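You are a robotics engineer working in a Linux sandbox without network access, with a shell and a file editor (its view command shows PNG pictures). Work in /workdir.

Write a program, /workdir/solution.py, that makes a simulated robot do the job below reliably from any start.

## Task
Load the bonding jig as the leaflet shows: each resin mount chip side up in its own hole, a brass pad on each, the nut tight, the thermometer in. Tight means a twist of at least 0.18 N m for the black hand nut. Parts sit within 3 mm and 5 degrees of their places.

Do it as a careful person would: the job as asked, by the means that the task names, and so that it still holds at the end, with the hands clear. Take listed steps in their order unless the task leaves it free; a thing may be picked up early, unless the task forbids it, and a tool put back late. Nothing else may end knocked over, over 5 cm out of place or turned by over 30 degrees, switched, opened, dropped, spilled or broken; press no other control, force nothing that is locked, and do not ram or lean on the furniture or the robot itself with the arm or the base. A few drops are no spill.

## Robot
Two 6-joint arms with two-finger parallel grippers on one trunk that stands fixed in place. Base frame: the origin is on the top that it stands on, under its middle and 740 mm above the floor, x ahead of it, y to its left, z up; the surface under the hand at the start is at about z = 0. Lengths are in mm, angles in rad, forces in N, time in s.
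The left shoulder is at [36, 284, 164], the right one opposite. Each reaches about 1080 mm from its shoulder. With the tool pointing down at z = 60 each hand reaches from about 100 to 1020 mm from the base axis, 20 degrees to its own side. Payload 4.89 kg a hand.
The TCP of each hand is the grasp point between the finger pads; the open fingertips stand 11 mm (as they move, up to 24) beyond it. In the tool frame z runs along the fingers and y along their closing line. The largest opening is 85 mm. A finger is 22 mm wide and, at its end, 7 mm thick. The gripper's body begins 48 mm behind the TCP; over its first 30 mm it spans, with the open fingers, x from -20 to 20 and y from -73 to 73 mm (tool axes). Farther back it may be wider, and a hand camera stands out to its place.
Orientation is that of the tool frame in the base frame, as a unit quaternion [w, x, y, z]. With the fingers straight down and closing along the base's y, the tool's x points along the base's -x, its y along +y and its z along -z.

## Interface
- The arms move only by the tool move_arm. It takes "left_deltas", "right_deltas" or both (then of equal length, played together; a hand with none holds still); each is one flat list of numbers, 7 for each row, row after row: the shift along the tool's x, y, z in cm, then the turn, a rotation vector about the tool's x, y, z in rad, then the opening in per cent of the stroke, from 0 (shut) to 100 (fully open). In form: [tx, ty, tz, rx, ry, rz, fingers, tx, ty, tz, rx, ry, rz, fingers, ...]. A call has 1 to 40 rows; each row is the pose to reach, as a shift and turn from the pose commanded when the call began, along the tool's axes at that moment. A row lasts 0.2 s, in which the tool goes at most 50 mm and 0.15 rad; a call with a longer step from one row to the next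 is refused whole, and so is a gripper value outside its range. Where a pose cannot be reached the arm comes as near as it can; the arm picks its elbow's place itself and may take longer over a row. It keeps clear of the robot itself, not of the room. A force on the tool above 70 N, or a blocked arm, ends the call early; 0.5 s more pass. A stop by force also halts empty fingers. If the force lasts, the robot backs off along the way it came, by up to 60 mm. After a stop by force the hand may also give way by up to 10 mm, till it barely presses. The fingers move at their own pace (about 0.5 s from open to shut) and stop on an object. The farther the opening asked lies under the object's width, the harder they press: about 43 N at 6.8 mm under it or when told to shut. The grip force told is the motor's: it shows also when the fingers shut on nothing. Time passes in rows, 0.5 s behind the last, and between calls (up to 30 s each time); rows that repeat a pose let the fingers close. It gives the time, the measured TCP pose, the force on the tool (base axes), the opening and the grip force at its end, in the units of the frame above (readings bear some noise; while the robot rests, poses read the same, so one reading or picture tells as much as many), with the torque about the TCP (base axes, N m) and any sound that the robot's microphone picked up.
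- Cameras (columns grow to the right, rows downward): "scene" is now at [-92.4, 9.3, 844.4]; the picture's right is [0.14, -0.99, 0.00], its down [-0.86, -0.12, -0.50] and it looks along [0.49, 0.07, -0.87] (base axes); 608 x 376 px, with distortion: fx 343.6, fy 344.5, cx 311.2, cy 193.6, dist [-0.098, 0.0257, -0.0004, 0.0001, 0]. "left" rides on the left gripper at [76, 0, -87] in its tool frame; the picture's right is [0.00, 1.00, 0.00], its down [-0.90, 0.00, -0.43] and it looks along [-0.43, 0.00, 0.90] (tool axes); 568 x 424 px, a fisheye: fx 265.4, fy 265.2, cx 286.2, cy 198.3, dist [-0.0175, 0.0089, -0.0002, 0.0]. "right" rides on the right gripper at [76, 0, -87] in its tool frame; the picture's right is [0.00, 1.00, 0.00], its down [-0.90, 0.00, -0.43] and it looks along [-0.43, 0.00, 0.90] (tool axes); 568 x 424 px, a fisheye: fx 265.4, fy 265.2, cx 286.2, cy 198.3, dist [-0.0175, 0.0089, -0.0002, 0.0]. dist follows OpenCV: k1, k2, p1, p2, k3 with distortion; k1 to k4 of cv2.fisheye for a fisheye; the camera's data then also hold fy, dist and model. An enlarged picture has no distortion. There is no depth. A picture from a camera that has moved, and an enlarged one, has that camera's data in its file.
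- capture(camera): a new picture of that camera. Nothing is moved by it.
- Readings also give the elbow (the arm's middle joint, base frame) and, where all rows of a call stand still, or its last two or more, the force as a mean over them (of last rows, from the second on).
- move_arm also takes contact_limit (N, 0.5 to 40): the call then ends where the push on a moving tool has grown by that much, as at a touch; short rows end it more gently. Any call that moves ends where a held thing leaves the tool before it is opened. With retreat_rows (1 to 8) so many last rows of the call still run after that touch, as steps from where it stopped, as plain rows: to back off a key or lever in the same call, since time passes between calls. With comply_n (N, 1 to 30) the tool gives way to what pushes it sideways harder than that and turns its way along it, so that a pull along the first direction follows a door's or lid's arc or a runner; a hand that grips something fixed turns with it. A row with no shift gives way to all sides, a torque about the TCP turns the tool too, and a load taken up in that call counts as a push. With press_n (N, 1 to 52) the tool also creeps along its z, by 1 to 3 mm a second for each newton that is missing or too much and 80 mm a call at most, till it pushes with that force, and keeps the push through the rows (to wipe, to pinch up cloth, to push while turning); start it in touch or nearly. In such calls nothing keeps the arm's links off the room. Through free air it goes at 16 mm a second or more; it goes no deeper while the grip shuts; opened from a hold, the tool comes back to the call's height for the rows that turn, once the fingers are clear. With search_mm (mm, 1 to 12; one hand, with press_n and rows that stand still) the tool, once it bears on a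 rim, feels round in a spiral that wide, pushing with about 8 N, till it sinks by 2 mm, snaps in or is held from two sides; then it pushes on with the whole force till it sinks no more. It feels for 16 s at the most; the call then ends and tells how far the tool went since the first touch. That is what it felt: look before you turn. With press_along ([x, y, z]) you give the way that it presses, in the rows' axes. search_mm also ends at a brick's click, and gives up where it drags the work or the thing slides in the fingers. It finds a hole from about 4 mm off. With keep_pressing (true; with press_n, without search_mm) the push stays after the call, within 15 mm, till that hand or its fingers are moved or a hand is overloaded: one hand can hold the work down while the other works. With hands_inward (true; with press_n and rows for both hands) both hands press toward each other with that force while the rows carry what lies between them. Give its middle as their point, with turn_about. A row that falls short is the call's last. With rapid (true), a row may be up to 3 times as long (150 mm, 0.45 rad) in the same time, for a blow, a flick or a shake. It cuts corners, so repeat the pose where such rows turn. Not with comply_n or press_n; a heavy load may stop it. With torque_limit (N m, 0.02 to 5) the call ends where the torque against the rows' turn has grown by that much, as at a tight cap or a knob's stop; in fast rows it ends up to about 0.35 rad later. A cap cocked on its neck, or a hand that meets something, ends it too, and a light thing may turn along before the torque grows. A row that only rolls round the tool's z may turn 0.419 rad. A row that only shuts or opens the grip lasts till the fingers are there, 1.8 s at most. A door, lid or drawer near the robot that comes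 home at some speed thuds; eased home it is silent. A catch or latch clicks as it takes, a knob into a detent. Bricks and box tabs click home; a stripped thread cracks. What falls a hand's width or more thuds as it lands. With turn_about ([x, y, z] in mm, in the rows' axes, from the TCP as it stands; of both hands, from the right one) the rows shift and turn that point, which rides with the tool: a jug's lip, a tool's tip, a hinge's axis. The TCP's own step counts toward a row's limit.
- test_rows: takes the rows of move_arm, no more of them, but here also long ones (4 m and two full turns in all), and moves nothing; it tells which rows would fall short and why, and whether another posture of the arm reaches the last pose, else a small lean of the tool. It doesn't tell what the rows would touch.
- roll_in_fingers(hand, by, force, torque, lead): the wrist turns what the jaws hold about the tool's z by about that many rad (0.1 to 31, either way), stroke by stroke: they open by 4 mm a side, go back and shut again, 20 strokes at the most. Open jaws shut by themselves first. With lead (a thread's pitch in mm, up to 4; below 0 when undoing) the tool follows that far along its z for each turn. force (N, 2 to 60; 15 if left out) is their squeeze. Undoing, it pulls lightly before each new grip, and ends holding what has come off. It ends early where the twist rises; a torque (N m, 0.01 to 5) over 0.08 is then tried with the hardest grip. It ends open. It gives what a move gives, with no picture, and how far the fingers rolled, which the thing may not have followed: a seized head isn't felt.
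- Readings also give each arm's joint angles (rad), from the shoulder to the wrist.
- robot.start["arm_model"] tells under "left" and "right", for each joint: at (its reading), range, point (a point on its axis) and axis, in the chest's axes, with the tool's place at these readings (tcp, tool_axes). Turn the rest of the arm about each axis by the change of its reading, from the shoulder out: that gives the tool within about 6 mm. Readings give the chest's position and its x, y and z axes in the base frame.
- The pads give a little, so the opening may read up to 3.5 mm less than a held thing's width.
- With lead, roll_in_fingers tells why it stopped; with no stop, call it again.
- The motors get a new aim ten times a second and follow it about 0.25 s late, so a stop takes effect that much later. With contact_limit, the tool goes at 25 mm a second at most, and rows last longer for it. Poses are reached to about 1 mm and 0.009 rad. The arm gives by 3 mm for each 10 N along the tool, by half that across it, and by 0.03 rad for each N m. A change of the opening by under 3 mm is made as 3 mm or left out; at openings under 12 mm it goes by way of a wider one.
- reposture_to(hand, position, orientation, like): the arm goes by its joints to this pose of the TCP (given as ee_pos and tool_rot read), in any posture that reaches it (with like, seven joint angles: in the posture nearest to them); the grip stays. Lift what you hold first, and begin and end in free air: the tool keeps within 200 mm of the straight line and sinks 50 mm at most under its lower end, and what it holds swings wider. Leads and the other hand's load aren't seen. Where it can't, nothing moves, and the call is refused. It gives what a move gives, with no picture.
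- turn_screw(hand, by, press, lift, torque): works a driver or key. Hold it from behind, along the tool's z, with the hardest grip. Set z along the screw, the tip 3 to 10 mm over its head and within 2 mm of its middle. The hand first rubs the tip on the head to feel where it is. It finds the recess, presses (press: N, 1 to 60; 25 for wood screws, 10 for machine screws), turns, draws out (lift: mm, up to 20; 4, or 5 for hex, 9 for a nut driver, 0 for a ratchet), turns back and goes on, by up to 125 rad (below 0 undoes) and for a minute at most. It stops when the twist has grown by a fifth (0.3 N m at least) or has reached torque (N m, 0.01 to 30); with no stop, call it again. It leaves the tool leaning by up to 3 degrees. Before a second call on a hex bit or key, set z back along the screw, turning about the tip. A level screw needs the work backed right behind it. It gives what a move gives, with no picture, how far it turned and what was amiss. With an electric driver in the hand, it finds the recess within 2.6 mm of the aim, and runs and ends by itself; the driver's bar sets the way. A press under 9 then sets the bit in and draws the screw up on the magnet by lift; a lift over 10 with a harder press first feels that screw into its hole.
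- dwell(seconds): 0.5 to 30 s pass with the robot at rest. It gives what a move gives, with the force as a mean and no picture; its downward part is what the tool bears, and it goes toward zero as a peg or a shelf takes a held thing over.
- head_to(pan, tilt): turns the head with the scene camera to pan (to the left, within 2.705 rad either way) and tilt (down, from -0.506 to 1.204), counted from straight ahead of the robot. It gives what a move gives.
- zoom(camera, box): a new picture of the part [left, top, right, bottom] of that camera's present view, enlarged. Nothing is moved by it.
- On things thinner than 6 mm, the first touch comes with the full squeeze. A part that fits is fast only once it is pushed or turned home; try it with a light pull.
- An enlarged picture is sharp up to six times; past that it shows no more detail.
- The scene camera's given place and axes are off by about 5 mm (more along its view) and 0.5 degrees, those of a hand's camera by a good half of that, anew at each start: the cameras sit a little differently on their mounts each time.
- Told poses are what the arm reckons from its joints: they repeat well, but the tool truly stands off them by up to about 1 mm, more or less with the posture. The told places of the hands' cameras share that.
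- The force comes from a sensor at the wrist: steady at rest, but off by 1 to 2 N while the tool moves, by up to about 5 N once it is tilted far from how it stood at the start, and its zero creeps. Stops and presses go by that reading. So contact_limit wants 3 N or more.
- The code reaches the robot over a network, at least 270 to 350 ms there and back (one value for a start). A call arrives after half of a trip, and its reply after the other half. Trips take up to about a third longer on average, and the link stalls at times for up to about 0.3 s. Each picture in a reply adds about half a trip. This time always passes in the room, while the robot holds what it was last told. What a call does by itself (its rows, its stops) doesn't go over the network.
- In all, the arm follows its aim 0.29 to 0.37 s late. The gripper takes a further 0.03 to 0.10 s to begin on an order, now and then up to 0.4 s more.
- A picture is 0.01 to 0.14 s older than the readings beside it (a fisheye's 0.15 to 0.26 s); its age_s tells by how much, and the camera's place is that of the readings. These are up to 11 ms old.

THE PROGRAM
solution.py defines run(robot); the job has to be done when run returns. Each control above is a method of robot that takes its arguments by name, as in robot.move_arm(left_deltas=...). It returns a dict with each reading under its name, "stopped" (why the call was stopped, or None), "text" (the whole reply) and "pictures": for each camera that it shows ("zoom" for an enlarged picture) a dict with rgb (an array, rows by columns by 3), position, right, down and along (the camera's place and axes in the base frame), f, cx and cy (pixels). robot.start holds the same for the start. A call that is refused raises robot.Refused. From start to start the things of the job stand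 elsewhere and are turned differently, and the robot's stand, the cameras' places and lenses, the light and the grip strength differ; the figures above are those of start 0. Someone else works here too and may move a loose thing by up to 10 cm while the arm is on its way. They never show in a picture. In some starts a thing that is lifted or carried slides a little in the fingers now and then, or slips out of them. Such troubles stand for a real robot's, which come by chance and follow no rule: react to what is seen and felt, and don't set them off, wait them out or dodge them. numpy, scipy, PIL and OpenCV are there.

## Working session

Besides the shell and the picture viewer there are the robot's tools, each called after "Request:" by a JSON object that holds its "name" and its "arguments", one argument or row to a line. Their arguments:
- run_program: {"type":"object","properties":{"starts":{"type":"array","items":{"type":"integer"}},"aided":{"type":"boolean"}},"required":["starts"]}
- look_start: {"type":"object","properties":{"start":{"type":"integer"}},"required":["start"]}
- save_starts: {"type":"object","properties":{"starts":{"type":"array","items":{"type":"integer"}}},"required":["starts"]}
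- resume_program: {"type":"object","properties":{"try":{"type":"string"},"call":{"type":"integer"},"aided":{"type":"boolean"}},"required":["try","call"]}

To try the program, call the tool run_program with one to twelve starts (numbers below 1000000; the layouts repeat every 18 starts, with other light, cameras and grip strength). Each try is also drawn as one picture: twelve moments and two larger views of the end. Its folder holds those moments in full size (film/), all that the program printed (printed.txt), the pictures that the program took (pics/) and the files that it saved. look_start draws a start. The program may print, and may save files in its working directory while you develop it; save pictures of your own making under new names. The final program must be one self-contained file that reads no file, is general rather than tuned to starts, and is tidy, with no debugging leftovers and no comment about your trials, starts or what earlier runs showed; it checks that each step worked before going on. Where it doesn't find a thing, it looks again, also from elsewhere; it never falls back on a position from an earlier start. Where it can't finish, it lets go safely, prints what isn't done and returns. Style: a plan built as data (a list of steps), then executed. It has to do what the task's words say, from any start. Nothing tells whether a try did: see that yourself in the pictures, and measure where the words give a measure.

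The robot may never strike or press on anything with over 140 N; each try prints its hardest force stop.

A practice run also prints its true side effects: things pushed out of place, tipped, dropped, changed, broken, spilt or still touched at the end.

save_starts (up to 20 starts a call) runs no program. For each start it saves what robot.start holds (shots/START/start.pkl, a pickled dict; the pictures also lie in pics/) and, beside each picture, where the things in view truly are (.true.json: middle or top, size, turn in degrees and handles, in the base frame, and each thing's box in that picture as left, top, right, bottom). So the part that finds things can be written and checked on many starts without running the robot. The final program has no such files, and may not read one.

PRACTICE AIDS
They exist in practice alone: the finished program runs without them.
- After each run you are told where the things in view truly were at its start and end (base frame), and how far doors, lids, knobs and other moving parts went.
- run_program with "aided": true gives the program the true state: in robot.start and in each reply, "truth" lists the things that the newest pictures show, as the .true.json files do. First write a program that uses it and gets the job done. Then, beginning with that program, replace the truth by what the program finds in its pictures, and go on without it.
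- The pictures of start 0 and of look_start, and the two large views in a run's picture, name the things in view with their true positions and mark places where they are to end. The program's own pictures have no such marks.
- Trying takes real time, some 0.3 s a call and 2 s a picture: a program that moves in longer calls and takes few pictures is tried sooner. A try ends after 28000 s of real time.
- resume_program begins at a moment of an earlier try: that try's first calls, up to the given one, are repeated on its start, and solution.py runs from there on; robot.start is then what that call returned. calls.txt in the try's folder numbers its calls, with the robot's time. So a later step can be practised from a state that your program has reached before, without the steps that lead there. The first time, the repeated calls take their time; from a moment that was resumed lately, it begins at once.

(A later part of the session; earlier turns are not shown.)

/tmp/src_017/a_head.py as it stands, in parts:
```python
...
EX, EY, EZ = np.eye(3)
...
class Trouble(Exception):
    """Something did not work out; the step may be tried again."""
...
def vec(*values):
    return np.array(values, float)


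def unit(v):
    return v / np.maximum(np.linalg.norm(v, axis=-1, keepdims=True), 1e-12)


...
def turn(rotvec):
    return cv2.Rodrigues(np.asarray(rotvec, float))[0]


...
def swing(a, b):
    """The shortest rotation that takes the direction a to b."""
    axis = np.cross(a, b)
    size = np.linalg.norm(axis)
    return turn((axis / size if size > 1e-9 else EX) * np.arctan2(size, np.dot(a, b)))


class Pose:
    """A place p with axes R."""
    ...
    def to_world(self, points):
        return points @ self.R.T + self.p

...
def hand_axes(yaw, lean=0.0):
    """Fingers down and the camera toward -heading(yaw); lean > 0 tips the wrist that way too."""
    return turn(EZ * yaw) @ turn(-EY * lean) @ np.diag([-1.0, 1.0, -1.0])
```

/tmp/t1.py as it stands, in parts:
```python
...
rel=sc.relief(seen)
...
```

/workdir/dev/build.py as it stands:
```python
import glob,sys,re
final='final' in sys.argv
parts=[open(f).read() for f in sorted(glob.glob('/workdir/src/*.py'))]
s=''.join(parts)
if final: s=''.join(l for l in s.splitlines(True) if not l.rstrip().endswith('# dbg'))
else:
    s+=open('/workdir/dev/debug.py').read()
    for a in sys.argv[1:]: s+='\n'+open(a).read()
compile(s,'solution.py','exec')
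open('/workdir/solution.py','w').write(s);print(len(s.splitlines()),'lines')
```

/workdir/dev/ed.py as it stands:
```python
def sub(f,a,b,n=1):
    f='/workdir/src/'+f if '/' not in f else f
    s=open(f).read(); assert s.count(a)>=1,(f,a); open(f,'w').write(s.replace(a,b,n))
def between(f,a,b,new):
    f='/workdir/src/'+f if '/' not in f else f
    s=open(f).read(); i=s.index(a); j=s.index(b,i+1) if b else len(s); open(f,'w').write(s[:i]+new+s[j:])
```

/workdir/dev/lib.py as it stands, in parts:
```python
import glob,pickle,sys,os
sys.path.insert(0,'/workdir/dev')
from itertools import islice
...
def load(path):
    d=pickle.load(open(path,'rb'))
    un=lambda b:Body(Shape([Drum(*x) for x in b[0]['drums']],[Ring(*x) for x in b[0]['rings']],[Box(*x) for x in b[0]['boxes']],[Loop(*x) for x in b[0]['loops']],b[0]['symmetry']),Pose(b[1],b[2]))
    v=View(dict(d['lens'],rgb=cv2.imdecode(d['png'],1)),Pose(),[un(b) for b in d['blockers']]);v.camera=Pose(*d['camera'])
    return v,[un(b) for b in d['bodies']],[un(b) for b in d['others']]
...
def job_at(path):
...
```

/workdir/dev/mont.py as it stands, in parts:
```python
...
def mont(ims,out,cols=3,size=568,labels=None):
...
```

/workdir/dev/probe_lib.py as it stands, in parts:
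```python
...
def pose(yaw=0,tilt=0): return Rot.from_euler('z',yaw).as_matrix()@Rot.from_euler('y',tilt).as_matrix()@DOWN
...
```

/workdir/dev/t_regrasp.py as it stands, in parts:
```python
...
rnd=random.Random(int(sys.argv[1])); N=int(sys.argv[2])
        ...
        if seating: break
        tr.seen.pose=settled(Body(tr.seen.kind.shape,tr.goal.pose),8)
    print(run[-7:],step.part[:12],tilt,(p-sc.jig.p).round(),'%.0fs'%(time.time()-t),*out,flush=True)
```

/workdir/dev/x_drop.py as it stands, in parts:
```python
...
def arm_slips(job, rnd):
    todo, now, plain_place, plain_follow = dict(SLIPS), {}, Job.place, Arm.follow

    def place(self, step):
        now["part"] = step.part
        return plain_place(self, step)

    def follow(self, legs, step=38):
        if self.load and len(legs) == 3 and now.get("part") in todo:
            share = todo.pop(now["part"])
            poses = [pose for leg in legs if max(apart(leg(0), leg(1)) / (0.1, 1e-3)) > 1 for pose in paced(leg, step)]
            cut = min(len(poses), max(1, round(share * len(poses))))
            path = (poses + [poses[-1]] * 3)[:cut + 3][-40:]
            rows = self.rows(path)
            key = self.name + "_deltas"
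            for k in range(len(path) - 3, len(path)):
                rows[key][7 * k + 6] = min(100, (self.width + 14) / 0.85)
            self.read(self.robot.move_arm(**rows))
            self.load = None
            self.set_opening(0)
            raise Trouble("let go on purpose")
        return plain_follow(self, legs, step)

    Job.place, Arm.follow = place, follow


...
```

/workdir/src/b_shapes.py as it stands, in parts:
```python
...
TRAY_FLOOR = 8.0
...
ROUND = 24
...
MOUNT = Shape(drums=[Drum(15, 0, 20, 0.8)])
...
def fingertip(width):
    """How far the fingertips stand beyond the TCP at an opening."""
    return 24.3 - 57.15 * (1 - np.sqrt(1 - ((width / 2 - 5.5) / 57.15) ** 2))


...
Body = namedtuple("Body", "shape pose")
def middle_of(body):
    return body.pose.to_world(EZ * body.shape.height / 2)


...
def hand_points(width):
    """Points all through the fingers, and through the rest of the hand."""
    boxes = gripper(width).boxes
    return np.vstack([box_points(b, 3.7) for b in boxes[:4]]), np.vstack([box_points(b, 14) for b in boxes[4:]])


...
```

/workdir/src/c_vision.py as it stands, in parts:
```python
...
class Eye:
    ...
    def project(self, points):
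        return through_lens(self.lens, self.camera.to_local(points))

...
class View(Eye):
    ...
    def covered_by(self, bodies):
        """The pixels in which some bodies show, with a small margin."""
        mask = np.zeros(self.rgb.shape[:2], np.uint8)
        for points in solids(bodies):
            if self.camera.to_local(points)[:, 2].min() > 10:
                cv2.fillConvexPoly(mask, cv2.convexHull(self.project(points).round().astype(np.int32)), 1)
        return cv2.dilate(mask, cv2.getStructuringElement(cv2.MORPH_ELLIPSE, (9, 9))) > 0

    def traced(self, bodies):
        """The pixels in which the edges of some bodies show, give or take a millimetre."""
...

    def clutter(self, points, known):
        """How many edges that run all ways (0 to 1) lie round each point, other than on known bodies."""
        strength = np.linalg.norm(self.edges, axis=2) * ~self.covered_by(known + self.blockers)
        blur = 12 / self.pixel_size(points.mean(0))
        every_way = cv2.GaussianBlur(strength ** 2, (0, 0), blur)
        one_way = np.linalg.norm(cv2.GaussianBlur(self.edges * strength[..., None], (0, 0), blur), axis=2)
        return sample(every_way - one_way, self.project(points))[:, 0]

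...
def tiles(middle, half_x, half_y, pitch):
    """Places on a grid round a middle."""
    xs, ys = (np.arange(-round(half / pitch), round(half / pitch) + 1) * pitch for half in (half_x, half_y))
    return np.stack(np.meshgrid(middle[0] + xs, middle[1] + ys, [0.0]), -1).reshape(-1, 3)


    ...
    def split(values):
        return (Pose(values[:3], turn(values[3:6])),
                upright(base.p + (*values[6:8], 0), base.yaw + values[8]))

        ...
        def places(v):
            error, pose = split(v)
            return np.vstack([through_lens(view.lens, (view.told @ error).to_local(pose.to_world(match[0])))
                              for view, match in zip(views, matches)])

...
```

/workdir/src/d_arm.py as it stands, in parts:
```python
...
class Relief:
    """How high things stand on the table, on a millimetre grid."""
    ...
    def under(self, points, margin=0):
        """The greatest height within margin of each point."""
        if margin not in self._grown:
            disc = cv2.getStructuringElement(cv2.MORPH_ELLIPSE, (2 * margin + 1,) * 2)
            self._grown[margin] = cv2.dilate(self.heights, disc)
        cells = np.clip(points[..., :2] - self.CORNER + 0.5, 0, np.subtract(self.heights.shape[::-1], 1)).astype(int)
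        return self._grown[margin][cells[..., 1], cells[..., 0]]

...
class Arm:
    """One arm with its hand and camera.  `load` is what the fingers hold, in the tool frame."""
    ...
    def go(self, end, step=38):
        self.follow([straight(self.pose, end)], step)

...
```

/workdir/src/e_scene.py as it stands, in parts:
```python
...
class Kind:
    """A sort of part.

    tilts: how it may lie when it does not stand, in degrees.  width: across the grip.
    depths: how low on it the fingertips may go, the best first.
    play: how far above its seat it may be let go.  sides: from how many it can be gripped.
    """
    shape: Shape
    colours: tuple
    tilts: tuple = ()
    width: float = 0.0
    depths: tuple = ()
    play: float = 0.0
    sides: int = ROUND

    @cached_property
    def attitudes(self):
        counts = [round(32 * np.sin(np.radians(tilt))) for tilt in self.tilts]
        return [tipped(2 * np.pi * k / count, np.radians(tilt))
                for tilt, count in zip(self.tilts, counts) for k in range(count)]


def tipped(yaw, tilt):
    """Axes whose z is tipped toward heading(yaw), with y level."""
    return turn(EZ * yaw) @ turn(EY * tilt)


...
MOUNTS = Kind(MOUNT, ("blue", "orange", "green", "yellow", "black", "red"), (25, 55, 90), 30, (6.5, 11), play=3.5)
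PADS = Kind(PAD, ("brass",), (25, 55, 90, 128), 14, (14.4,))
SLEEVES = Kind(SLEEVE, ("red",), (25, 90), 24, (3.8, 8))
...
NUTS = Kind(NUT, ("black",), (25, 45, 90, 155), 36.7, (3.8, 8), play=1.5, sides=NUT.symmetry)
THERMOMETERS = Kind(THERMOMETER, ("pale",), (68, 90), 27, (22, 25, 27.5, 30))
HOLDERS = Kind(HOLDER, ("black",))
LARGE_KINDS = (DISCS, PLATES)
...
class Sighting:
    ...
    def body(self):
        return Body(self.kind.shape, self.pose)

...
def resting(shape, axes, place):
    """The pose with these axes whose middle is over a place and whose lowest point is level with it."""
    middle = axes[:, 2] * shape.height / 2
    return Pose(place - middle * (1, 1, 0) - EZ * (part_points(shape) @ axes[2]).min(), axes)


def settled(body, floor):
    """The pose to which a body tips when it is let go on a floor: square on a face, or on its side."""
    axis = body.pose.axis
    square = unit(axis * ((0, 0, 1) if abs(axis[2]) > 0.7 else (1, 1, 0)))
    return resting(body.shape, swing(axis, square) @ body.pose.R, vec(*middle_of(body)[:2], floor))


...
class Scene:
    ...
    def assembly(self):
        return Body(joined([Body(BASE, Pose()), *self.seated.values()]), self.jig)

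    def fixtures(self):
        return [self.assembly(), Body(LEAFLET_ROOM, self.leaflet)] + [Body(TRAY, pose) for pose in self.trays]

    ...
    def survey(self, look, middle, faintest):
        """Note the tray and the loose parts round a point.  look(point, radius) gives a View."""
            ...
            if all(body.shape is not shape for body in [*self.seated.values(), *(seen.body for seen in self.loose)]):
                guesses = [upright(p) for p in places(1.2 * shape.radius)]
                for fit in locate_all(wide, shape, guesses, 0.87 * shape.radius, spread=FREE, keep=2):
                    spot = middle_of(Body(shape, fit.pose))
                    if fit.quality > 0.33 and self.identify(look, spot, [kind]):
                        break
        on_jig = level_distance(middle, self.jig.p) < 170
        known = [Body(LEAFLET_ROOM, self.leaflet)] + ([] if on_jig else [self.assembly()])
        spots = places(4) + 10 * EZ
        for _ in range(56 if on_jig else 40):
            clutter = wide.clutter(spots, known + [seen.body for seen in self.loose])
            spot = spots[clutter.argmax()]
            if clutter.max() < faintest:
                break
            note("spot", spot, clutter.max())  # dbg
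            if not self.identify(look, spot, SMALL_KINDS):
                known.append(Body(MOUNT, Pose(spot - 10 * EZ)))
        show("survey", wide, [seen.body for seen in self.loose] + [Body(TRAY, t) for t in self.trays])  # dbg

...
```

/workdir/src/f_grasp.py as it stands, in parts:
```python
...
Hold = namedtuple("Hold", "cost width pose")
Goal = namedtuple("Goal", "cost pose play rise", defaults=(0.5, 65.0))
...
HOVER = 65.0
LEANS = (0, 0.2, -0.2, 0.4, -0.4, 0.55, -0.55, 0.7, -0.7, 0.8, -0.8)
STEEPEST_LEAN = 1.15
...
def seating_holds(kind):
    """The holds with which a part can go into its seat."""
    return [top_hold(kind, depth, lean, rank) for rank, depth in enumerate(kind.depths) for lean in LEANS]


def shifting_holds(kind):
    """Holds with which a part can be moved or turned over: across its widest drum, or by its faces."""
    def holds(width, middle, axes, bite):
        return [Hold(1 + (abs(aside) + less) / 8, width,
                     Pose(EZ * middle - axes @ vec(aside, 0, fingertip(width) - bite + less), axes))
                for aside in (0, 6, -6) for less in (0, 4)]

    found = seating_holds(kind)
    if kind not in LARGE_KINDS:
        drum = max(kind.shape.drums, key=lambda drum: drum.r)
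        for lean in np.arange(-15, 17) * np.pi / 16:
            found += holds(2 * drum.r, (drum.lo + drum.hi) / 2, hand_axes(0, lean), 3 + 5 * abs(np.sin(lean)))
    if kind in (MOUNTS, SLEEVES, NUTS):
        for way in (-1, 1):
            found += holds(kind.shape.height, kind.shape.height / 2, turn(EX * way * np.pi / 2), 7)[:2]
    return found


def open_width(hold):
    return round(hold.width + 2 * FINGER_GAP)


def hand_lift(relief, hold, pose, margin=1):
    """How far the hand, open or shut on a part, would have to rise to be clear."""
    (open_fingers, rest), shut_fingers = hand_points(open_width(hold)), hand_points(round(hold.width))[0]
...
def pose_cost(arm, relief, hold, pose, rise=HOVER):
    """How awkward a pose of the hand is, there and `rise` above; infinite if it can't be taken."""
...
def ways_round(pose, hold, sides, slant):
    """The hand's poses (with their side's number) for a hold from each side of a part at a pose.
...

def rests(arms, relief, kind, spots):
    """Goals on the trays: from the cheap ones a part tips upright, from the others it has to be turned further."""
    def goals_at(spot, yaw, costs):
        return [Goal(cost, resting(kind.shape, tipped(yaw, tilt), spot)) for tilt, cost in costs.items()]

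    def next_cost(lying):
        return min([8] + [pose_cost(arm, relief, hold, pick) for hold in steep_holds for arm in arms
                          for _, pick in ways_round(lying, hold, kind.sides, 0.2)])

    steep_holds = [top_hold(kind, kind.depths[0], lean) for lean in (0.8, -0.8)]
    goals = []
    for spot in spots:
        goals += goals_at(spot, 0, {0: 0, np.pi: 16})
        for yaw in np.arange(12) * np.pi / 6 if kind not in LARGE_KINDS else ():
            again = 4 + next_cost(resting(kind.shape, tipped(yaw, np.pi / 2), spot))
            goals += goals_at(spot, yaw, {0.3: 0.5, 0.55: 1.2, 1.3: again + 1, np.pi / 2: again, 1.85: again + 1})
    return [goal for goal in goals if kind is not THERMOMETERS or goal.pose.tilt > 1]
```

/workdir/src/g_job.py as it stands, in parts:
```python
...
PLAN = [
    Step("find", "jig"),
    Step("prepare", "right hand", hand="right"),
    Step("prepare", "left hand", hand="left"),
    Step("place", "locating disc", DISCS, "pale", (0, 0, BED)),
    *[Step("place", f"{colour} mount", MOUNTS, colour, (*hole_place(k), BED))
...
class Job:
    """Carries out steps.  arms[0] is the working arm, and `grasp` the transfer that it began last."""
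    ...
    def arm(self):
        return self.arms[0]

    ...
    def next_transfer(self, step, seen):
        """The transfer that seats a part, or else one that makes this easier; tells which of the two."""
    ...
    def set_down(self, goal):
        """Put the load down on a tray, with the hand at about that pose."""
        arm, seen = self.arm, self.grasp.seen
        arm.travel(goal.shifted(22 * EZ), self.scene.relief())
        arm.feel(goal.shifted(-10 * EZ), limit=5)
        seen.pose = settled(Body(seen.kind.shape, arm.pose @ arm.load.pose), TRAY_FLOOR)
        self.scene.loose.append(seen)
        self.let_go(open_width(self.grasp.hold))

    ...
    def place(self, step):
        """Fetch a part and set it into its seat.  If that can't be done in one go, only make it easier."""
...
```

View /tmp/m.png

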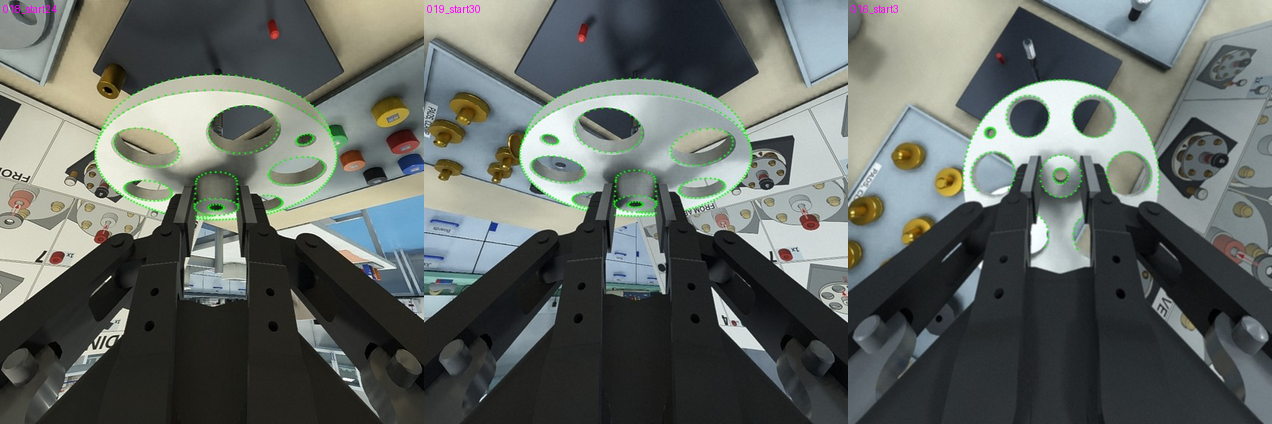

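```bash
cd /workdir; python - <<'E'
import sys; sys.path.insert(0,'dev')
from ed import *
sub('f_grasp.py','''LEANS = (0, 0.2, -0.2, 0.4, -0.4, 0.55, -0.55, 0.7, -0.7, 0.8, -0.8)''','''LEANS = (0, -0.2, 0.2, -0.4, 0.4, -0.55, 0.55, -0.7, 0.7, -0.8, 0.8)  # below 0, the camera sees a part from above''')
between('f_grasp.py','def shifting_holds','def open_width','''def shifting_holds(kind):
    """Holds with which a part can be moved or turned over: across its widest drum, or by its faces."""
    def holds(width, middle, axes, bite, cost=1):
        return [Hold(cost + (abs(aside) + less) / 8, width,
                     Pose(EZ * middle - axes @ vec(aside, 0, fingertip(width) - bite + less), axes))
                for less in (0, 4) for aside in (0, 6, -6)]

    found, height = seating_holds(kind), kind.shape.height
    if kind in LARGE_KINDS:
        return found
    drum = max(kind.shape.drums, key=lambda drum: drum.r)
    for lean in np.arange(-15, 17) * np.pi / 16:
        found += holds(2 * drum.r, (drum.lo + drum.hi) / 2, hand_axes(0, lean), 3 + 5 * abs(np.sin(lean)))
    for twist in (-0.3, 0.3, -0.6, 0.6):
        # In a narrow place the fingers may come askew to a lying part; they square it as they shut.
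        askew = hand_axes(0, kind.lying) @ turn(EZ * twist)
        found += holds(2 * drum.r, (drum.lo + drum.hi) / 2, askew, 4, 3 + 3 * abs(twist))[:3]
    if kind in (MOUNTS, SLEEVES, NUTS):
        for way in (-1, 1):
            found += holds(height, height / 2, turn(EX * way * np.pi / 2), 7)
    return found


''')
between('f_grasp.py','def rests',None,'''def rests(arms, relief, kind, spots):
    """Goals on the trays: from the cheap ones a part tips upright, from the others it has to be turned further."""
    def goals_at(spot, yaw, costs):
        return [Goal(cost, resting(kind.shape, tipped(yaw, tilt), spot)) for tilt, cost in costs.items()]

    def next_cost(lying):
        return min([8] + [pose_cost(arm, relief, hold, pick) for hold in righting_holds for arm in arms
                          for _, pick in ways_round(lying, hold, kind.sides, 0.2)
                          if np.pi - pick.tilt < kind.lying])

    righting_holds = [hold for hold in shifting_holds(kind)
                      if hold.cost <= 1 and abs(np.pi - hold.pose.tilt + 0.8 - kind.lying) < 0.1]
    goals = []
    for spot in spots:
        goals += goals_at(spot, 0, {0: 0, np.pi: 16})
        for yaw in np.arange(12) * np.pi / 6 if kind not in LARGE_KINDS else ():
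            again = 4 + next_cost(resting(kind.shape, tipped(yaw, kind.lying), spot))
            goals += goals_at(spot, yaw, {0.3: 0.5, 0.55: 1.2, 1.3: again + 1, 1.85: again + 1, kind.lying: again})
    return [goal for goal in goals if kind is not THERMOMETERS or goal.pose.tilt > 1]
''')
sub('e_scene.py','''    tilts: how it may lie when it does not stand, in degrees.  width: across the grip.
    depths: how low on it the fingertips may go, the best first.
    play: how far above its seat it may be let go.  sides: from how many it can be gripped.
''','''    tilts: how it may lie when it does not stand, in degrees.  width: across the grip.
    depths: how low on it the fingertips may go, the best first.
    play: how far above its seat it may be let go.  sides: from how many it can be gripped.
    lying: its tilt when it lies on its side.
''')
sub('e_scene.py','''    sides: int = ROUND

''','''    sides: int = ROUND
    lying: float = np.pi / 2

''')
sub('e_scene.py','''14, (14.4,))''','''14, (14.4,), lying=2.22)''')
sub('e_scene.py','''(22, 25, 27.5, 30))''','''(22, 25, 27.5, 30), lying=1.19)''')
sub('e_scene.py','''def settled(body, floor):
    """The pose to which a body tips when it is let go on a floor: square on a face, or on its side."""
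    axis = body.pose.axis
    square = unit(axis * ((0, 0, 1) if abs(axis[2]) > 0.7 else (1, 1, 0)))
    return resting(body.shape, swing(axis, square) @ body.pose.R, vec(*middle_of(body)[:2], floor))
''','''def settled(body, floor, lying=np.pi / 2):
    """The pose to which a body tips when it is let go on a floor: square on a face, or on its side."""
    axis = body.pose.axis
    final = np.sin(lying) * unit(axis * (1, 1, 0)) + np.cos(lying) * EZ if abs(axis[2]) < 0.7 else np.sign(axis[2]) * EZ
    return resting(body.shape, swing(axis, final) @ body.pose.R, vec(*middle_of(body)[:2], floor))
''')
sub('g_job.py','''arm.pose @ arm.load.pose), TRAY_FLOOR)''','''arm.pose @ arm.load.pose), TRAY_FLOOR, seen.kind.lying)''')
sub('/workdir/dev/t_regrasp.py','''tr.goal.pose),8)''','''tr.goal.pose),8,tr.seen.kind.lying)''')
sub('c_vision.py','''    def clutter(self, points, known):
        """How many edges that run all ways (0 to 1) lie round each point, other than on known bodies."""
        strength = np.linalg.norm(self.edges, axis=2) * ~self.covered_by(known + self.blockers)
''','''    def clutter(self, points, known, known_edges):
        """How many edges that run all ways (0 to 1) lie round each point, other than known ones."""
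        strength = np.linalg.norm(self.edges, axis=2) * ~self.covered_by(known + self.blockers) * (1 - known_edges)
''')
sub('e_scene.py','''        spots = places(4) + 10 * EZ
''','''        spots, jig_edges = places(4) + 10 * EZ, cv2.dilate(wide.traced([self.assembly()]), None)
''')
sub('e_scene.py','''known + [seen.body for seen in self.loose])
            spot''','''known + [seen.body for seen in self.loose], jig_edges)
            spot''')
E
cat > /tmp/t2.py <<'E'
import sys,time; sys.path.insert(0,'/workdir/dev')
from lib import *
job=job_at('runs/019_start32/state/17_769.pkl'); sc=job.scene
v,bodies,_=load(sorted(glob.glob('runs/019_start32/dbg/*survey.pkl'))[-10])
b=[b for b in bodies if b.shape.drums and abs(b.shape.radius-12)<.1][0]
seen=next(s for s in sc.loose if s.kind is SLEEVES); seen.pose=b.pose
step=next(s for s in PLAN if s not in job.done); t=time.time()
for k in range(4):
    tr,seating=job.next_transfer(step,seen)
    print(seating,np.degrees(tr.goal.pose.tilt),tr.cost,tr.hold.cost,tr.hold.width,np.pi-tr.pick.tilt,np.pi-tr.place.tilt,time.time()-t)
    if seating: break
    seen.pose=settled(Body(seen.kind.shape,tr.goal.pose),8,seen.kind.lying)
# clutter
ims=[]
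for st,name in (('06_16','115'),('06_16','221'),('11_','314'),('17_769',sorted(glob.glob('runs/019_start32/dbg/*survey.pkl'))[-10].split('/')[-1][:3])):
    job=job_at(sorted(glob.glob(f'runs/019_start32/state/{st}*'))[0]); sc=job.scene
    v,bodies,_=load(f'runs/019_start32/dbg/{name}_survey.pkl')
    ke=cv2.dilate(v.traced([sc.assembly()]),None)
    pts=tiles(sc.jig.p,130,130,4); pts[:,2]=Relief(sc.fixtures()).under(pts)+10; pts=pts[pts[:,2]<110]
    known=[]; im=cv2.resize(v.rgb*(1-0.6*ke[...,None]).astype(np.float32),None,fx=3,fy=3).astype(np.uint8)
    for k in range(10):
        c=v.clutter(pts,known,ke); s=pts[c.argmax()]
        if c.max()<.16: break
        u=(v.project(s)*3).astype(int); cv2.putText(im,'%d:%.2f'%(k,c.max()),(u[0]-5,u[1]+5),0,.5,(255,0,255),1); known.append(Body(MOUNT,Pose(s-10*EZ)))
    u=(v.project(sc.jig.p)*3).astype(int); ims.append(im[max(0,u[1]-250):u[1]+250,max(0,u[0]-250):u[0]+250].copy())
mont(ims,'/tmp/m.png',2,500,list('abcd'))
E
python /tmp/t2.py
```

```text
Traceback (most recent call last):
  File "/tmp/t2.py", line 9, in <module>
    tr,seating=job.next_transfer(step,seen)
               ~~~~~~~~~~~~~~~~~^^^^^^^^^^^
  File "/workdir/src/g_job.py", line 298, in next_transfer
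    raise Trouble("there is no way to take hold of it")
lib.Trouble: there is no way to take hold of it
```

View /tmp/m.png

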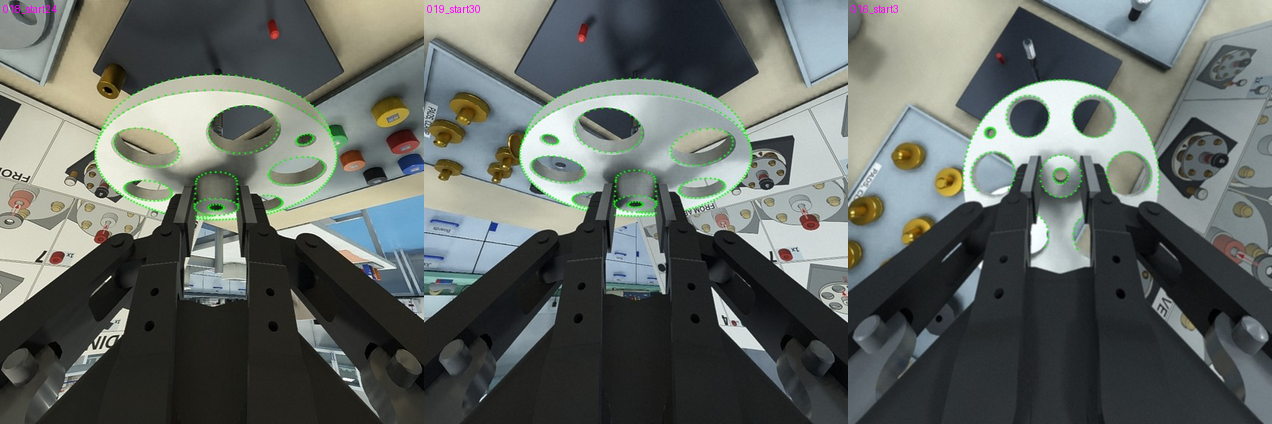

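```bash
cd /workdir; cat >> /tmp/t1.py <<'E'
print('askew')
for hold in shifting_holds(SLEEVES):
    if hold.cost<3: continue
    for k,pose in ways_round(seen.pose,hold,ROUND,0.1):
        if np.pi-pose.tilt>.1: continue
        (o,r)=hand_points(open_width(hold)); pts=pose.to_world(o); l=rel.under(pts,1)-pts[:,2]
        pr=pose.to_world(r); lr=rel.under(pr,6)-pr[:,2]
        print(round(hold.cost,2),k,pose.p,pose.R[:,1],'fingers %.1f'%l.max(),pts[l.argmax()],'rest %.1f'%lr.max(),pr[lr.argmax()])
E
python /tmp/t1.py | sed -n '/askew/,$p' | head -30
```

```text
askew
3.9 0 [329.09  23.31  31.57] [-1.    0.03 -0.  ] fingers 11.8 [306.92  34.96   8.16] rest -19.5 [397.62  41.36  68.18]
4.65 0 [329.26  29.31  31.58] [-1.    0.03 -0.  ] fingers 11.8 [306.88  33.62   8.15] rest -17.4 [341.81  48.93  68.18]
4.65 0 [328.92  17.31  31.57] [-1.    0.03 -0.  ] fingers 2.9 [344.11   5.9    8.14] rest -26.1 [281.83  32.63  46.15]
3.9 0 [329.09  23.31  31.57] [-0.81  0.59  0.  ] fingers 11.8 [308.74  33.58   8.15] rest -10.2 [319.8   54.74  68.17]
4.65 0 [332.62  28.16  31.58] [-0.81  0.59  0.  ] fingers 11.8 [310.11  35.47   8.16] rest 11.8 [311.31  60.93  46.18]
4.65 0 [325.57  18.45  31.57] [-0.81  0.59  0.  ] fingers 11.8 [309.52  34.66   8.16] rest -26.1 [287.8   28.56  46.15]
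4.8 0 [329.09  23.31  31.57] [-0.96 -0.27 -0.  ] fingers 11.8 [342.06  34.55   8.16] rest -17.4 [348.76  49.53  68.18]
5.55 0 [327.48  29.09  31.57] [-0.96 -0.27 -0.  ] fingers 11.8 [302.86  33.66   8.15] rest -10.2 [347.15  55.31  68.18]
5.55 0 [330.7   17.53  31.57] [-0.96 -0.27 -0.  ] fingers 11.8 [349.43  34.18   8.17] rest -26.2 [340.91  34.9   46.16]
4.8 0 [329.09  23.31  31.57] [-0.6  0.8  0. ] fingers 11.8 [306.81  34.75   8.16] rest 11.8 [318.42  60.91  46.18]
5.55 0 [333.9   26.9   31.57] [-0.6  0.8  0. ] fingers 22.0 [329.22  51.53   8.17] rest 11.8 [329.82  55.7   46.18]
5.55 0 [324.29  19.71  31.57] [-0.6  0.8  0. ] fingers 11.8 [307.88  35.54   8.16] rest 11.8 [307.03  66.12  46.18]
```

```bash
cd /workdir; sed -i 's/askew, 4, 3 + 3 \* abs(twist))\[:3\]/askew, 3.5, 3 + 3 * abs(twist))/' src/f_grasp.py; python /tmp/t2.py
```

```text
False 90.0 11.468720496273983 5.15 24 0.0008215598874703467 0.0 1.1568305492401123
False 17.188733853924703 3.1720282689466894 0 24 0.7707963267948963 0.5 1.8579704761505127
True 0.0 0.5316466785299433 0 24 1.4901161193847656e-08 0.0 2.053168296813965Traceback (most recent call last):
  File "/tmp/t2.py", line 16, in <module>
    job=job_at(sorted(glob.glob(f'runs/019_start32/state/{st}*'))[0]); sc=job.scene
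               ~~~~~~~~~~~~~~~~~~~~~~~~~~~~~~~~~~~~~~~~~~~~~~~~~~^^^
IndexError: list index out of range
```

View /tmp/m.png

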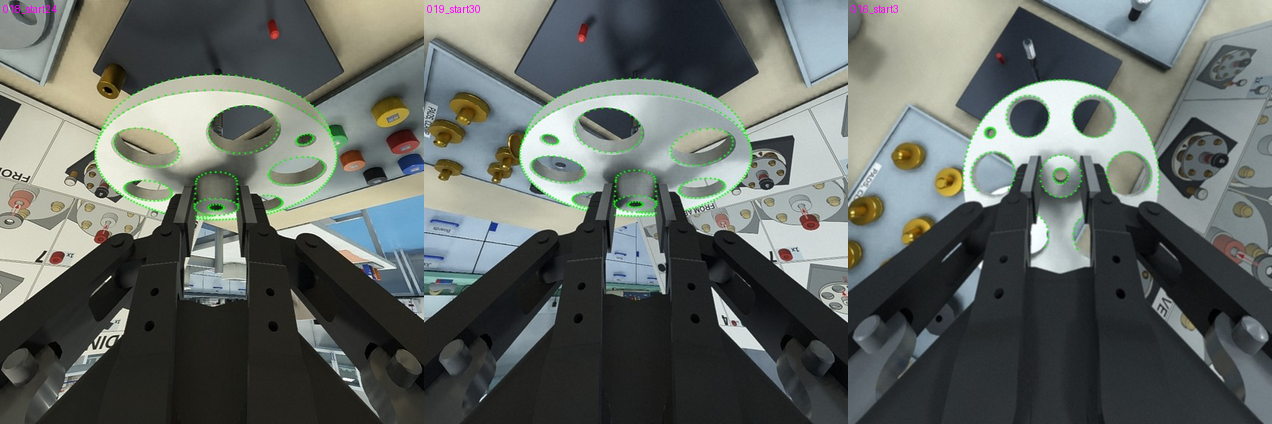

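```bash
cd /workdir; ls runs/019_start32/state | tr '\n' ' '; sed -i "s/('06_16','115'),('06_16','221'),('11_','314')/('06_','115'),('06_','221'),('11_','314')/" /tmp/t2.py; rm /tmp/m.png; python /tmp/t2.py | tail -1
```

```text
01_5.pkl 02_34.pkl 03_62.pkl 04_112.pkl 05_140.pkl 06_157.pkl 06_334.pkl 07_353.pkl 08_370.pkl 09_429.pkl 10_460.pkl 11_477.pkl 12_537.pkl 13_554.pkl 14_571.pkl 15_638.pkl 15_650.pkl 15_685.pkl 16_702.pkl 17_769.pkl True 0.0 0.5316466785299433 0 24 1.4901161193847656e-08 0.0 1.9431357383728027
```

View /tmp/m.png

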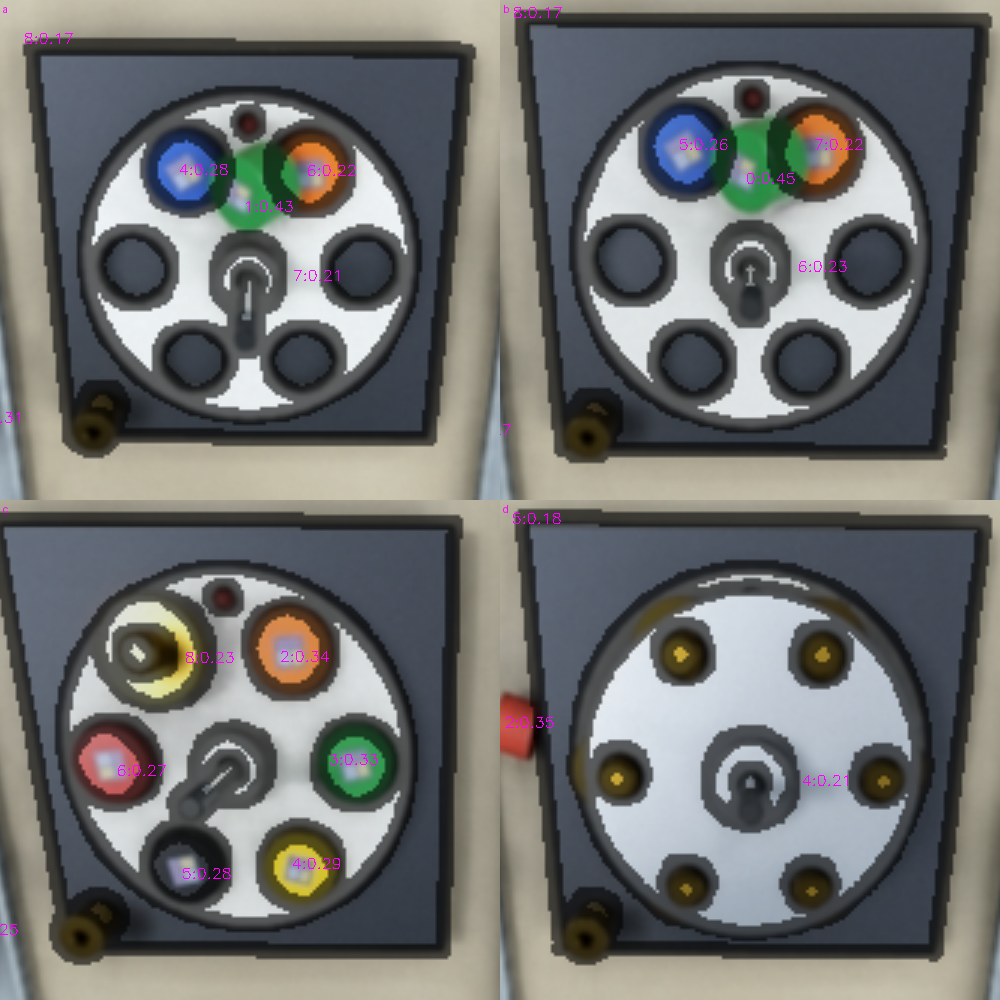

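```bash
cd /workdir; cp -r src /tmp/src_020; python dev/t_regrasp.py 5 14; python - <<'E'
import sys; sys.path.insert(0,'dev')
from ed import *
sub('/workdir/dev/x_drop.py','''    Job.place, Arm.follow = place, follow
''','''    back, plain_measure = set(BACK), Job.measure_load

    def measure_load(self):
        plain_measure(self)
        if now.get("part") in back:
            back.remove(now["part"])
            raise Trouble("put back on purpose")

    Job.place, Arm.follow, Job.measure_load = place, follow, measure_load
''')
sub('/workdir/dev/x_drop.py','''share = todo.pop(now["part"])''','''share = rnd.uniform(*todo.pop(now["part"]))''')
E
cat > /tmp/d.py <<'E'
MODE=lambda job: "slip"
SLIPS={"pad on the red mount":(0.75,1),"buffer sleeve":(0.5,0.8),"washer":(0.6,1),"hand nut":(0.6,1),"thermometer":(0.3,1)}
BACK=["locating disc","orange mount","pad on the green mount","pressure plate","washer","thermometer"]
LAST=99
E
cp /tmp/d.py dev/d020.py; python dev/build.py dev/x_drop.py /tmp/d.py
```

```text
_start9 pad on the o 128 [-212. -147.    0.] 1s tray(32 c6.5 w36 l0.9/0.8) SEAT(0 c0.2 w14 l0.0/0.0)
start31 green mount 90 [-20. 156.   8.] 1s tray(17 c2.9 w30 l0.8/0.5) SEAT(0 c1.0 w30 l0.2/0.2)
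_start3 red mount 90 [ -0. 137.   8.] 1s tray(32 c4.0 w30 l0.4/0.6) SEAT(0 c0.9 w30 l0.2/0.2)
_start3 yellow mount 180 [-51. 278.   8.] 2s tray(106 c10.3 w30 l0.4/0.9) tray(17 c3.0 w30 l0.8/0.5) SEAT(0 c0.2 w30 l0.0/0.0)
start13 pad on the y 128 [ -59. -153.    8.] 1s tray(32 c6.1 w36 l0.9/0.8) SEAT(0 c0.5 w14 l0.0/0.0)
_start1 red mount 90 [-92. 198.   8.] 1s tray(17 c4.3 w30 l0.6/0.7) SEAT(0 c0.9 w30 l0.0/0.0)
_start3 pad on the y 128 [-79. -83.  20.] 0s tray(32 c6.4 w36 l0.9/0.8) SEAT(0 c0.2 w14 l0.0/0.0)
_start3 pad on the g 128 [116. -26.   0.] 1s tray(127 c7.2 w36 l0.1/0.1) tray(32 c6.0 w36 l0.8/0.8) SEAT(0 c0.2 w14 l0.0/0.0)
_start1 pad on the b 180 [ -24. -366.    8.] 1s tray(127 c8.6 w36 l0.4/0.5) tray(32 c6.3 w36 l0.8/0.8) SEAT(0 c0.7 w14 l0.0/0.0)
_start3 buffer sleev 90 [ -87. -194.    8.] 1s tray(17 c2.9 w24 l0.8/0.5) SEAT(0 c0.5 w24 l0.0/0.0)
start31 buffer sleev 90 [  40. -212.    8.] 1s tray(17 c2.9 w24 l0.8/0.5) SEAT(0 c0.4 w24 l0.0/0.0)
_start9 pad on the b 128 [ -75. -323.    8.] 1s tray(32 c6.2 w36 l0.9/0.8) SEAT(0 c0.8 w14 l0.0/0.0)
_start9 pad on the b 128 [ -10. -245.    8.] 1s tray(32 c6.4 w36 l0.9/0.8) SEAT(0 c0.8 w14 l0.0/0.0)
start13 pad on the g 128 [ -18. -157.    8.] 1s tray(32 c7.5 w36 l0.7/1.0) SEAT(0 c0.5 w14 l0.0/0.0)
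1991 lines
```

Request:
{"name": "run_program", "arguments": {
  "starts": [22,23]
}}

```text
start 22: the program ran to its end; ended at 2107 s after 899 calls; force stops 0; side effects: none; picture: runs/020_start22/film.png
truly, at the start (base frame, mm): bonding jig base middle [290.0, 120.0, 58.0], turned -90.0 degrees; white locating disc middle [355.0, 405.0, 21.0], turned -90.0 degrees; black resin mount middle [247.0, 482.0, 18.0], turned 32.0 degrees; yellow resin mount middle [187.0, 295.0, 18.0], turned -90.0 degrees; green resin mount middle [250.0, 295.0, 18.0], turned -90.0 degrees; orange resin mount middle [250.0, 370.0, 18.0], turned -90.0 degrees; blue resin mount middle [187.0, 445.0, 18.0], turned -90.0 degrees; brass pressure pad middle [254.0, -55.0, 23.0], turned -90.0 degrees; brass pressure pad middle [254.0, -130.0, 23.0], turned -90.0 degrees; brass pressure pad middle [254.0, -205.0, 23.0], turned -90.0 degrees; brass pressure pad middle [186.0, -55.0, 23.0], turned -90.0 degrees; brass pressure pad middle [186.0, -130.0, 23.0], turned -90.0 degrees; brass pressure pad middle [186.0, -205.0, 23.0], turned -90.0 degrees; pressure plate middle [365.0, -68.0, 19.0], turned -90.0 degrees; red buffer sleeve middle [312.0, -249.0, 16.0], turned -167.0 degrees; thick washer middle [395.0, -233.0, 11.0], turned -90.0 degrees
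truly, at the end (base frame, mm): bonding jig base middle [289.0, 121.0, 58.0], turned -90.0 degrees; white locating disc middle [289.0, 122.0, 34.0], turned -90.0 degrees; red resin mount middle [289.0, 73.0, 31.0], turned 170.0 degrees; black resin mount middle [330.0, 97.0, 31.0], turned -12.0 degrees; yellow resin mount middle [330.0, 145.0, 31.0], turned -30.0 degrees; green resin mount middle [289.0, 169.0, 31.0], turned -124.0 degrees; orange resin mount middle [248.0, 145.0, 31.0], turned 164.0 degrees; blue resin mount middle [247.0, 98.0, 31.0], turned -172.0 degrees; brass pressure pad middle [247.0, 98.0, 52.0], turned -70.0 degrees; brass pressure pad middle [289.0, 169.0, 52.0], turned -121.0 degrees; brass pressure pad middle [330.0, 98.0, 52.0], turned -89.0 degrees; brass pressure pad middle [247.0, 146.0, 52.0], turned -91.0 degrees; brass pressure pad middle [331.0, 145.0, 52.0], turned -61.0 degrees; brass pressure pad middle [289.0, 74.0, 52.0], turned -48.0 degrees; pressure plate middle [289.0, 121.0, 61.0], turned -90.0 degrees; red buffer sleeve middle [289.0, 121.0, 80.0], turned 77.0 degrees
While trying to place the locating disc: put back on purpose
While trying to place the orange mount: put back on purpose
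While trying to place the pad on the green mount: put back on purpose
While trying to place the pad on the red mount: let go on purpose
While trying to place the pressure plate: put back on purpose
While trying to place the pressure plate: the fingers did not get hold of it
While trying to place the buffer sleeve: let go on purpose
While trying to place the washer: let go on purpose
While trying to place the washer: put back on purpose
While trying to place the hand nut: let go on purpose
While trying to place the thermometer: let go on purpose
While trying to place the thermometer: put back on purpose
left: []

start 23: the program ran to its end; ended at 5438 s after 2184 calls; force stops 0; side effects: none; picture: runs/020_start23/film.png
truly, at the start (base frame, mm): bonding jig base middle [290.0, 20.0, 58.0], turned -90.0 degrees; white locating disc middle [355.0, 305.0, 21.0], turned -90.0 degrees; red resin mount middle [187.0, 270.0, 18.0], turned -90.0 degrees; black resin mount middle [233.0, 355.0, 18.0], turned 20.0 degrees; yellow resin mount middle [187.0, 195.0, 18.0], turned -90.0 degrees; green resin mount middle [250.0, 195.0, 18.0], turned -90.0 degrees; orange resin mount middle [233.0, 275.0, 18.0], turned -99.0 degrees; blue resin mount middle [184.0, 329.0, 18.0], turned -178.0 degrees; brass pressure pad middle [254.0, -155.0, 23.0], turned -90.0 degrees; brass pressure pad middle [254.0, -230.0, 23.0], turned -90.0 degrees; brass pressure pad middle [254.0, -305.0, 23.0], turned -90.0 degrees; brass pressure pad middle [186.0, -155.0, 23.0], turned -90.0 degrees; brass pressure pad middle [189.0, -213.0, 23.0], turned 22.0 degrees; brass pressure pad middle [186.0, -305.0, 23.0], turned -90.0 degrees; pressure plate middle [365.0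, -168.0, 19.0], turned -90.0 degrees; red buffer sleeve middle [405.0, -275.0, 16.0], turned -90.0 degrees
truly, at the end (base frame, mm): bonding jig base middle [289.0, 21.0, 58.0], turned -90.0 degrees; white locating disc middle [290.0, 20.0, 34.0], turned -91.0 degrees; red resin mount middle [289.0, -27.0, 31.0], turned -161.0 degrees; black resin mount middle [331.0, -4.0, 31.0], turned 14.0 degrees; yellow resin mount middle [332.0, 43.0, 31.0], turned -77.0 degrees; green resin mount middle [290.0, 68.0, 31.0], turned -119.0 degrees; orange resin mount middle [248.0, 45.0, 31.0], turned -2.0 degrees; blue resin mount middle [247.0, -3.0, 31.0], turned 33.0 degrees; brass pressure pad middle [248.0, -3.0, 52.0], turned -89.0 degrees; brass pressure pad middle [331.0, 44.0, 52.0], turned -81.0 degrees; brass pressure pad middle [331.0, -4.0, 52.0], turned -118.0 degrees; brass pressure pad middle [249.0, 45.0, 52.0], turned -90.0 degrees; brass pressure pad middle [290.0, 68.0, 52.0], turned 68.0 degrees; brass pressure pad middle [289.0, -27.0, 52.0], turned -151.0 degrees; pressure plate middle [289.0, 21.0, 61.0], turned -90.0 degrees; red buffer sleeve middle [290.0, 20.0, 80.0], turned -35.0 degrees
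While trying to place the locating disc: put back on purpose
While trying to place the orange mount: put back on purpose
While trying to place the pad on the green mount: put back on purpose
While trying to place the pad on the red mount: let go on purpose
While trying to place the pressure plate: put back on purpose
While trying to place the buffer sleeve: let go on purpose
While trying to place the buffer sleeve: it sits badly in the fingers
While trying to place the washer: let go on purpose
While trying to place the washer: it slipped out of the fingers
While trying to place the washer: put back on purpose
While trying to place the hand nut: let go on purpose
While trying to place the thermometer: let go on purpose
While trying to place the thermometer: it was not found
While trying to place the thermometer: it was not found
While trying to place the thermometer: it was not found
While trying to place the thermometer: it was not found
While trying to place the thermometer: it was not found
While trying to place the thermometer: it was not found
While trying to place the thermometer: it was not found
While trying to place the thermometer: it was not found
While trying to place the thermometer: it was not found
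left: ['place the thermometer']
```

```bash
cd /workdir; python dev/sum.py 020_start22 | cut -c1-170 | grep -v -e 'again' -e SOUND
```

```text
## 020_start22  899 2106.9 3428 finished
39 survey 10 parts; 
78 survey 18 parts; 
89 locating disc | TROUBLE put back on purpose [381,208,167.60]
113 survey 16 parts; 
131 blue mount | transfer left cost 3.065 hold 0 30 lean 0.700 0.700 tilt 0.000 0.000 [246,97,21]
134 blue mount | transfer left cost 3.066 hold 0 30 lean 0.700 0.700 tilt 0.000 0.000 [246,97,21]
158 orange mount | TROUBLE put back on purpose [203.20,186.40,163.20]
195 survey 17 parts; 
267 red mount | transfer left cost 3.864 hold 0 30 lean 0.800 0.800 tilt 0.000 0.000 [289,73,21]
270 red mount | transfer left cost 3.844 hold 0 30 lean 0.800 0.800 tilt 0.000 0.000 [289,73,21]
298 pad on the blue m | searched [0.98,2.12,2.68] [-2.50,-2.60,8.60]
301 pad on the blue m | load [-0.28,0.10,2.73] [0.45,1.27,-0.02] 0.810 216 13.500
335 pad on the green  | TROUBLE put back on purpose [349.30,168.40,169.20]
342 pad on the green  | confirm [0.16,0.70,-1.52] 0.365 0.897 235
371 survey 9 parts; 
433 pad on the red mo | TROUBLE let go on purpose [350,72.30,171.10]
469 survey 7 parts; 3brass[347,76,38]/1/0.54 7pale[355,282,8]/0/0.59
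472 pad on the red mo | examine [343.67,76.54,50.38] [-3.16,0.42,12.40] 2.471 0.821 brass
497 pressure plate | TROUBLE put back on purpose [288.90,-0.20,164]
532 survey 6 parts; 7pale[355,282,8]/0/0.59
540 pressure plate | TROUBLE the fingers did not get hold of it [239.30,-68.40,40.60]
558 survey 6 parts; 7pale[355,282,8]/0/0.59
585 buffer sleeve | TROUBLE let go on purpose [316.10,60.30,158.90]
605 survey 3 parts; 7pale[356,282,8]/0/0.54
625 survey 4 parts; 4red[297,-9,20]/90/0.84 7pale[356,282,8]/0/0.54
626 buffer sleeve | transfer right cost 3.505 hold 0 24 lean 0.770 0.500 tilt 1.570 0.300 [237,-69,12]
628 buffer sleeve | examine [297.17,-10.13,19.63] [0.11,-0.90,0.00] 89.768 0.918 red
629 buffer sleeve | transfer right cost 3.390 hold 0 24 lean 0.767 0.500 tilt 1.567 0.300 [237,-69,12]
665 washer | TROUBLE let go on purpose [296.80,112.90,154]
684 survey 3 parts; 
696 washer | TROUBLE put back on purpose [289.40,121.10,155.30]
715 survey 3 parts; 
743 hand nut | TROUBLE let go on purpose [290.80,110.40,156.60]
764 survey 2 parts; 6black[358,10,17]/90/0.63
765 hand nut | transfer left cost 6.134 hold 1.000 36.700 lean 0.161 1.021 tilt 1.568 0.550 [238,307,15]
767 hand nut | examine [359.06,8.58,16.93] [0.73,-1.15,-0.19] 89.814 0.834 black
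768 hand nut | transfer left cost 5.618 hold 1.000 36.700 lean 0.134 1.021 tilt 1.568 0.550 [238,307,15]
779 hand nut | examine [233.42,302.50,8.00] [-6.78,-8.67,0.00] 0.000 0.842 black
814 thermometer | TROUBLE let go on purpose [356.80,52.50,175.80]
834 survey 2 parts; 7pale[442,20,39]/180/0.68
835 thermometer | transfer left cost 11.820 hold 1.500 27.000 lean 0.393 0.899 tilt 3.142 1.850 [208,-69,32]
837 thermometer | examine [443.26,20.22,39.40] [0.91,0.61,0.00] 180.000 0.797 pale
838 thermometer | transfer left cost 11.767 hold 1.500 27.000 lean 0.393 0.899 tilt 3.142 1.850 [208,-69,32]
848 thermometer | transfer left cost 2.602 hold 0 27 lean 0.531 0.700 tilt 1.190 0.000 [356,53,23]
850 thermometer | examine [220.02,-68.83,10.09] [12.66,0.33,-0.33] 68.007 0.840 pale
852 thermometer | transfer left cost 2.515 hold 0 27 lean 0.529 0.700 tilt 1.187 0.000 [356,53,23]
859 thermometer | load [-0.20,-0.47,-1.91] [0.63,-3.95,1.52] 0.826 272 26.700
859 thermometer | TROUBLE put back on purpose [360.40,42.60,178.40]
879 survey 2 parts; 7pale[198,-74,10]/68/0.64
880 thermometer | transfer left cost 2.293 hold 0 27 lean 0.631 0.550 tilt 1.181 0.000 [356,53,23]
882 thermometer | examine [199.89,-77.15,10.08] [1.58,-2.96,0.01] 67.973 0.851 pale
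883 thermometer | transfer left cost 2.246 hold 0 27 lean 0.636 0.550 tilt 1.186 0.000 [356,53,23]
lowest {'scene': 0.59, 'leaflet': 0.85, 'examine': 0.69, 'jig': 0.71, 'load': 0.73, 'confirm': 0.75, 'unreachable': 5}
```

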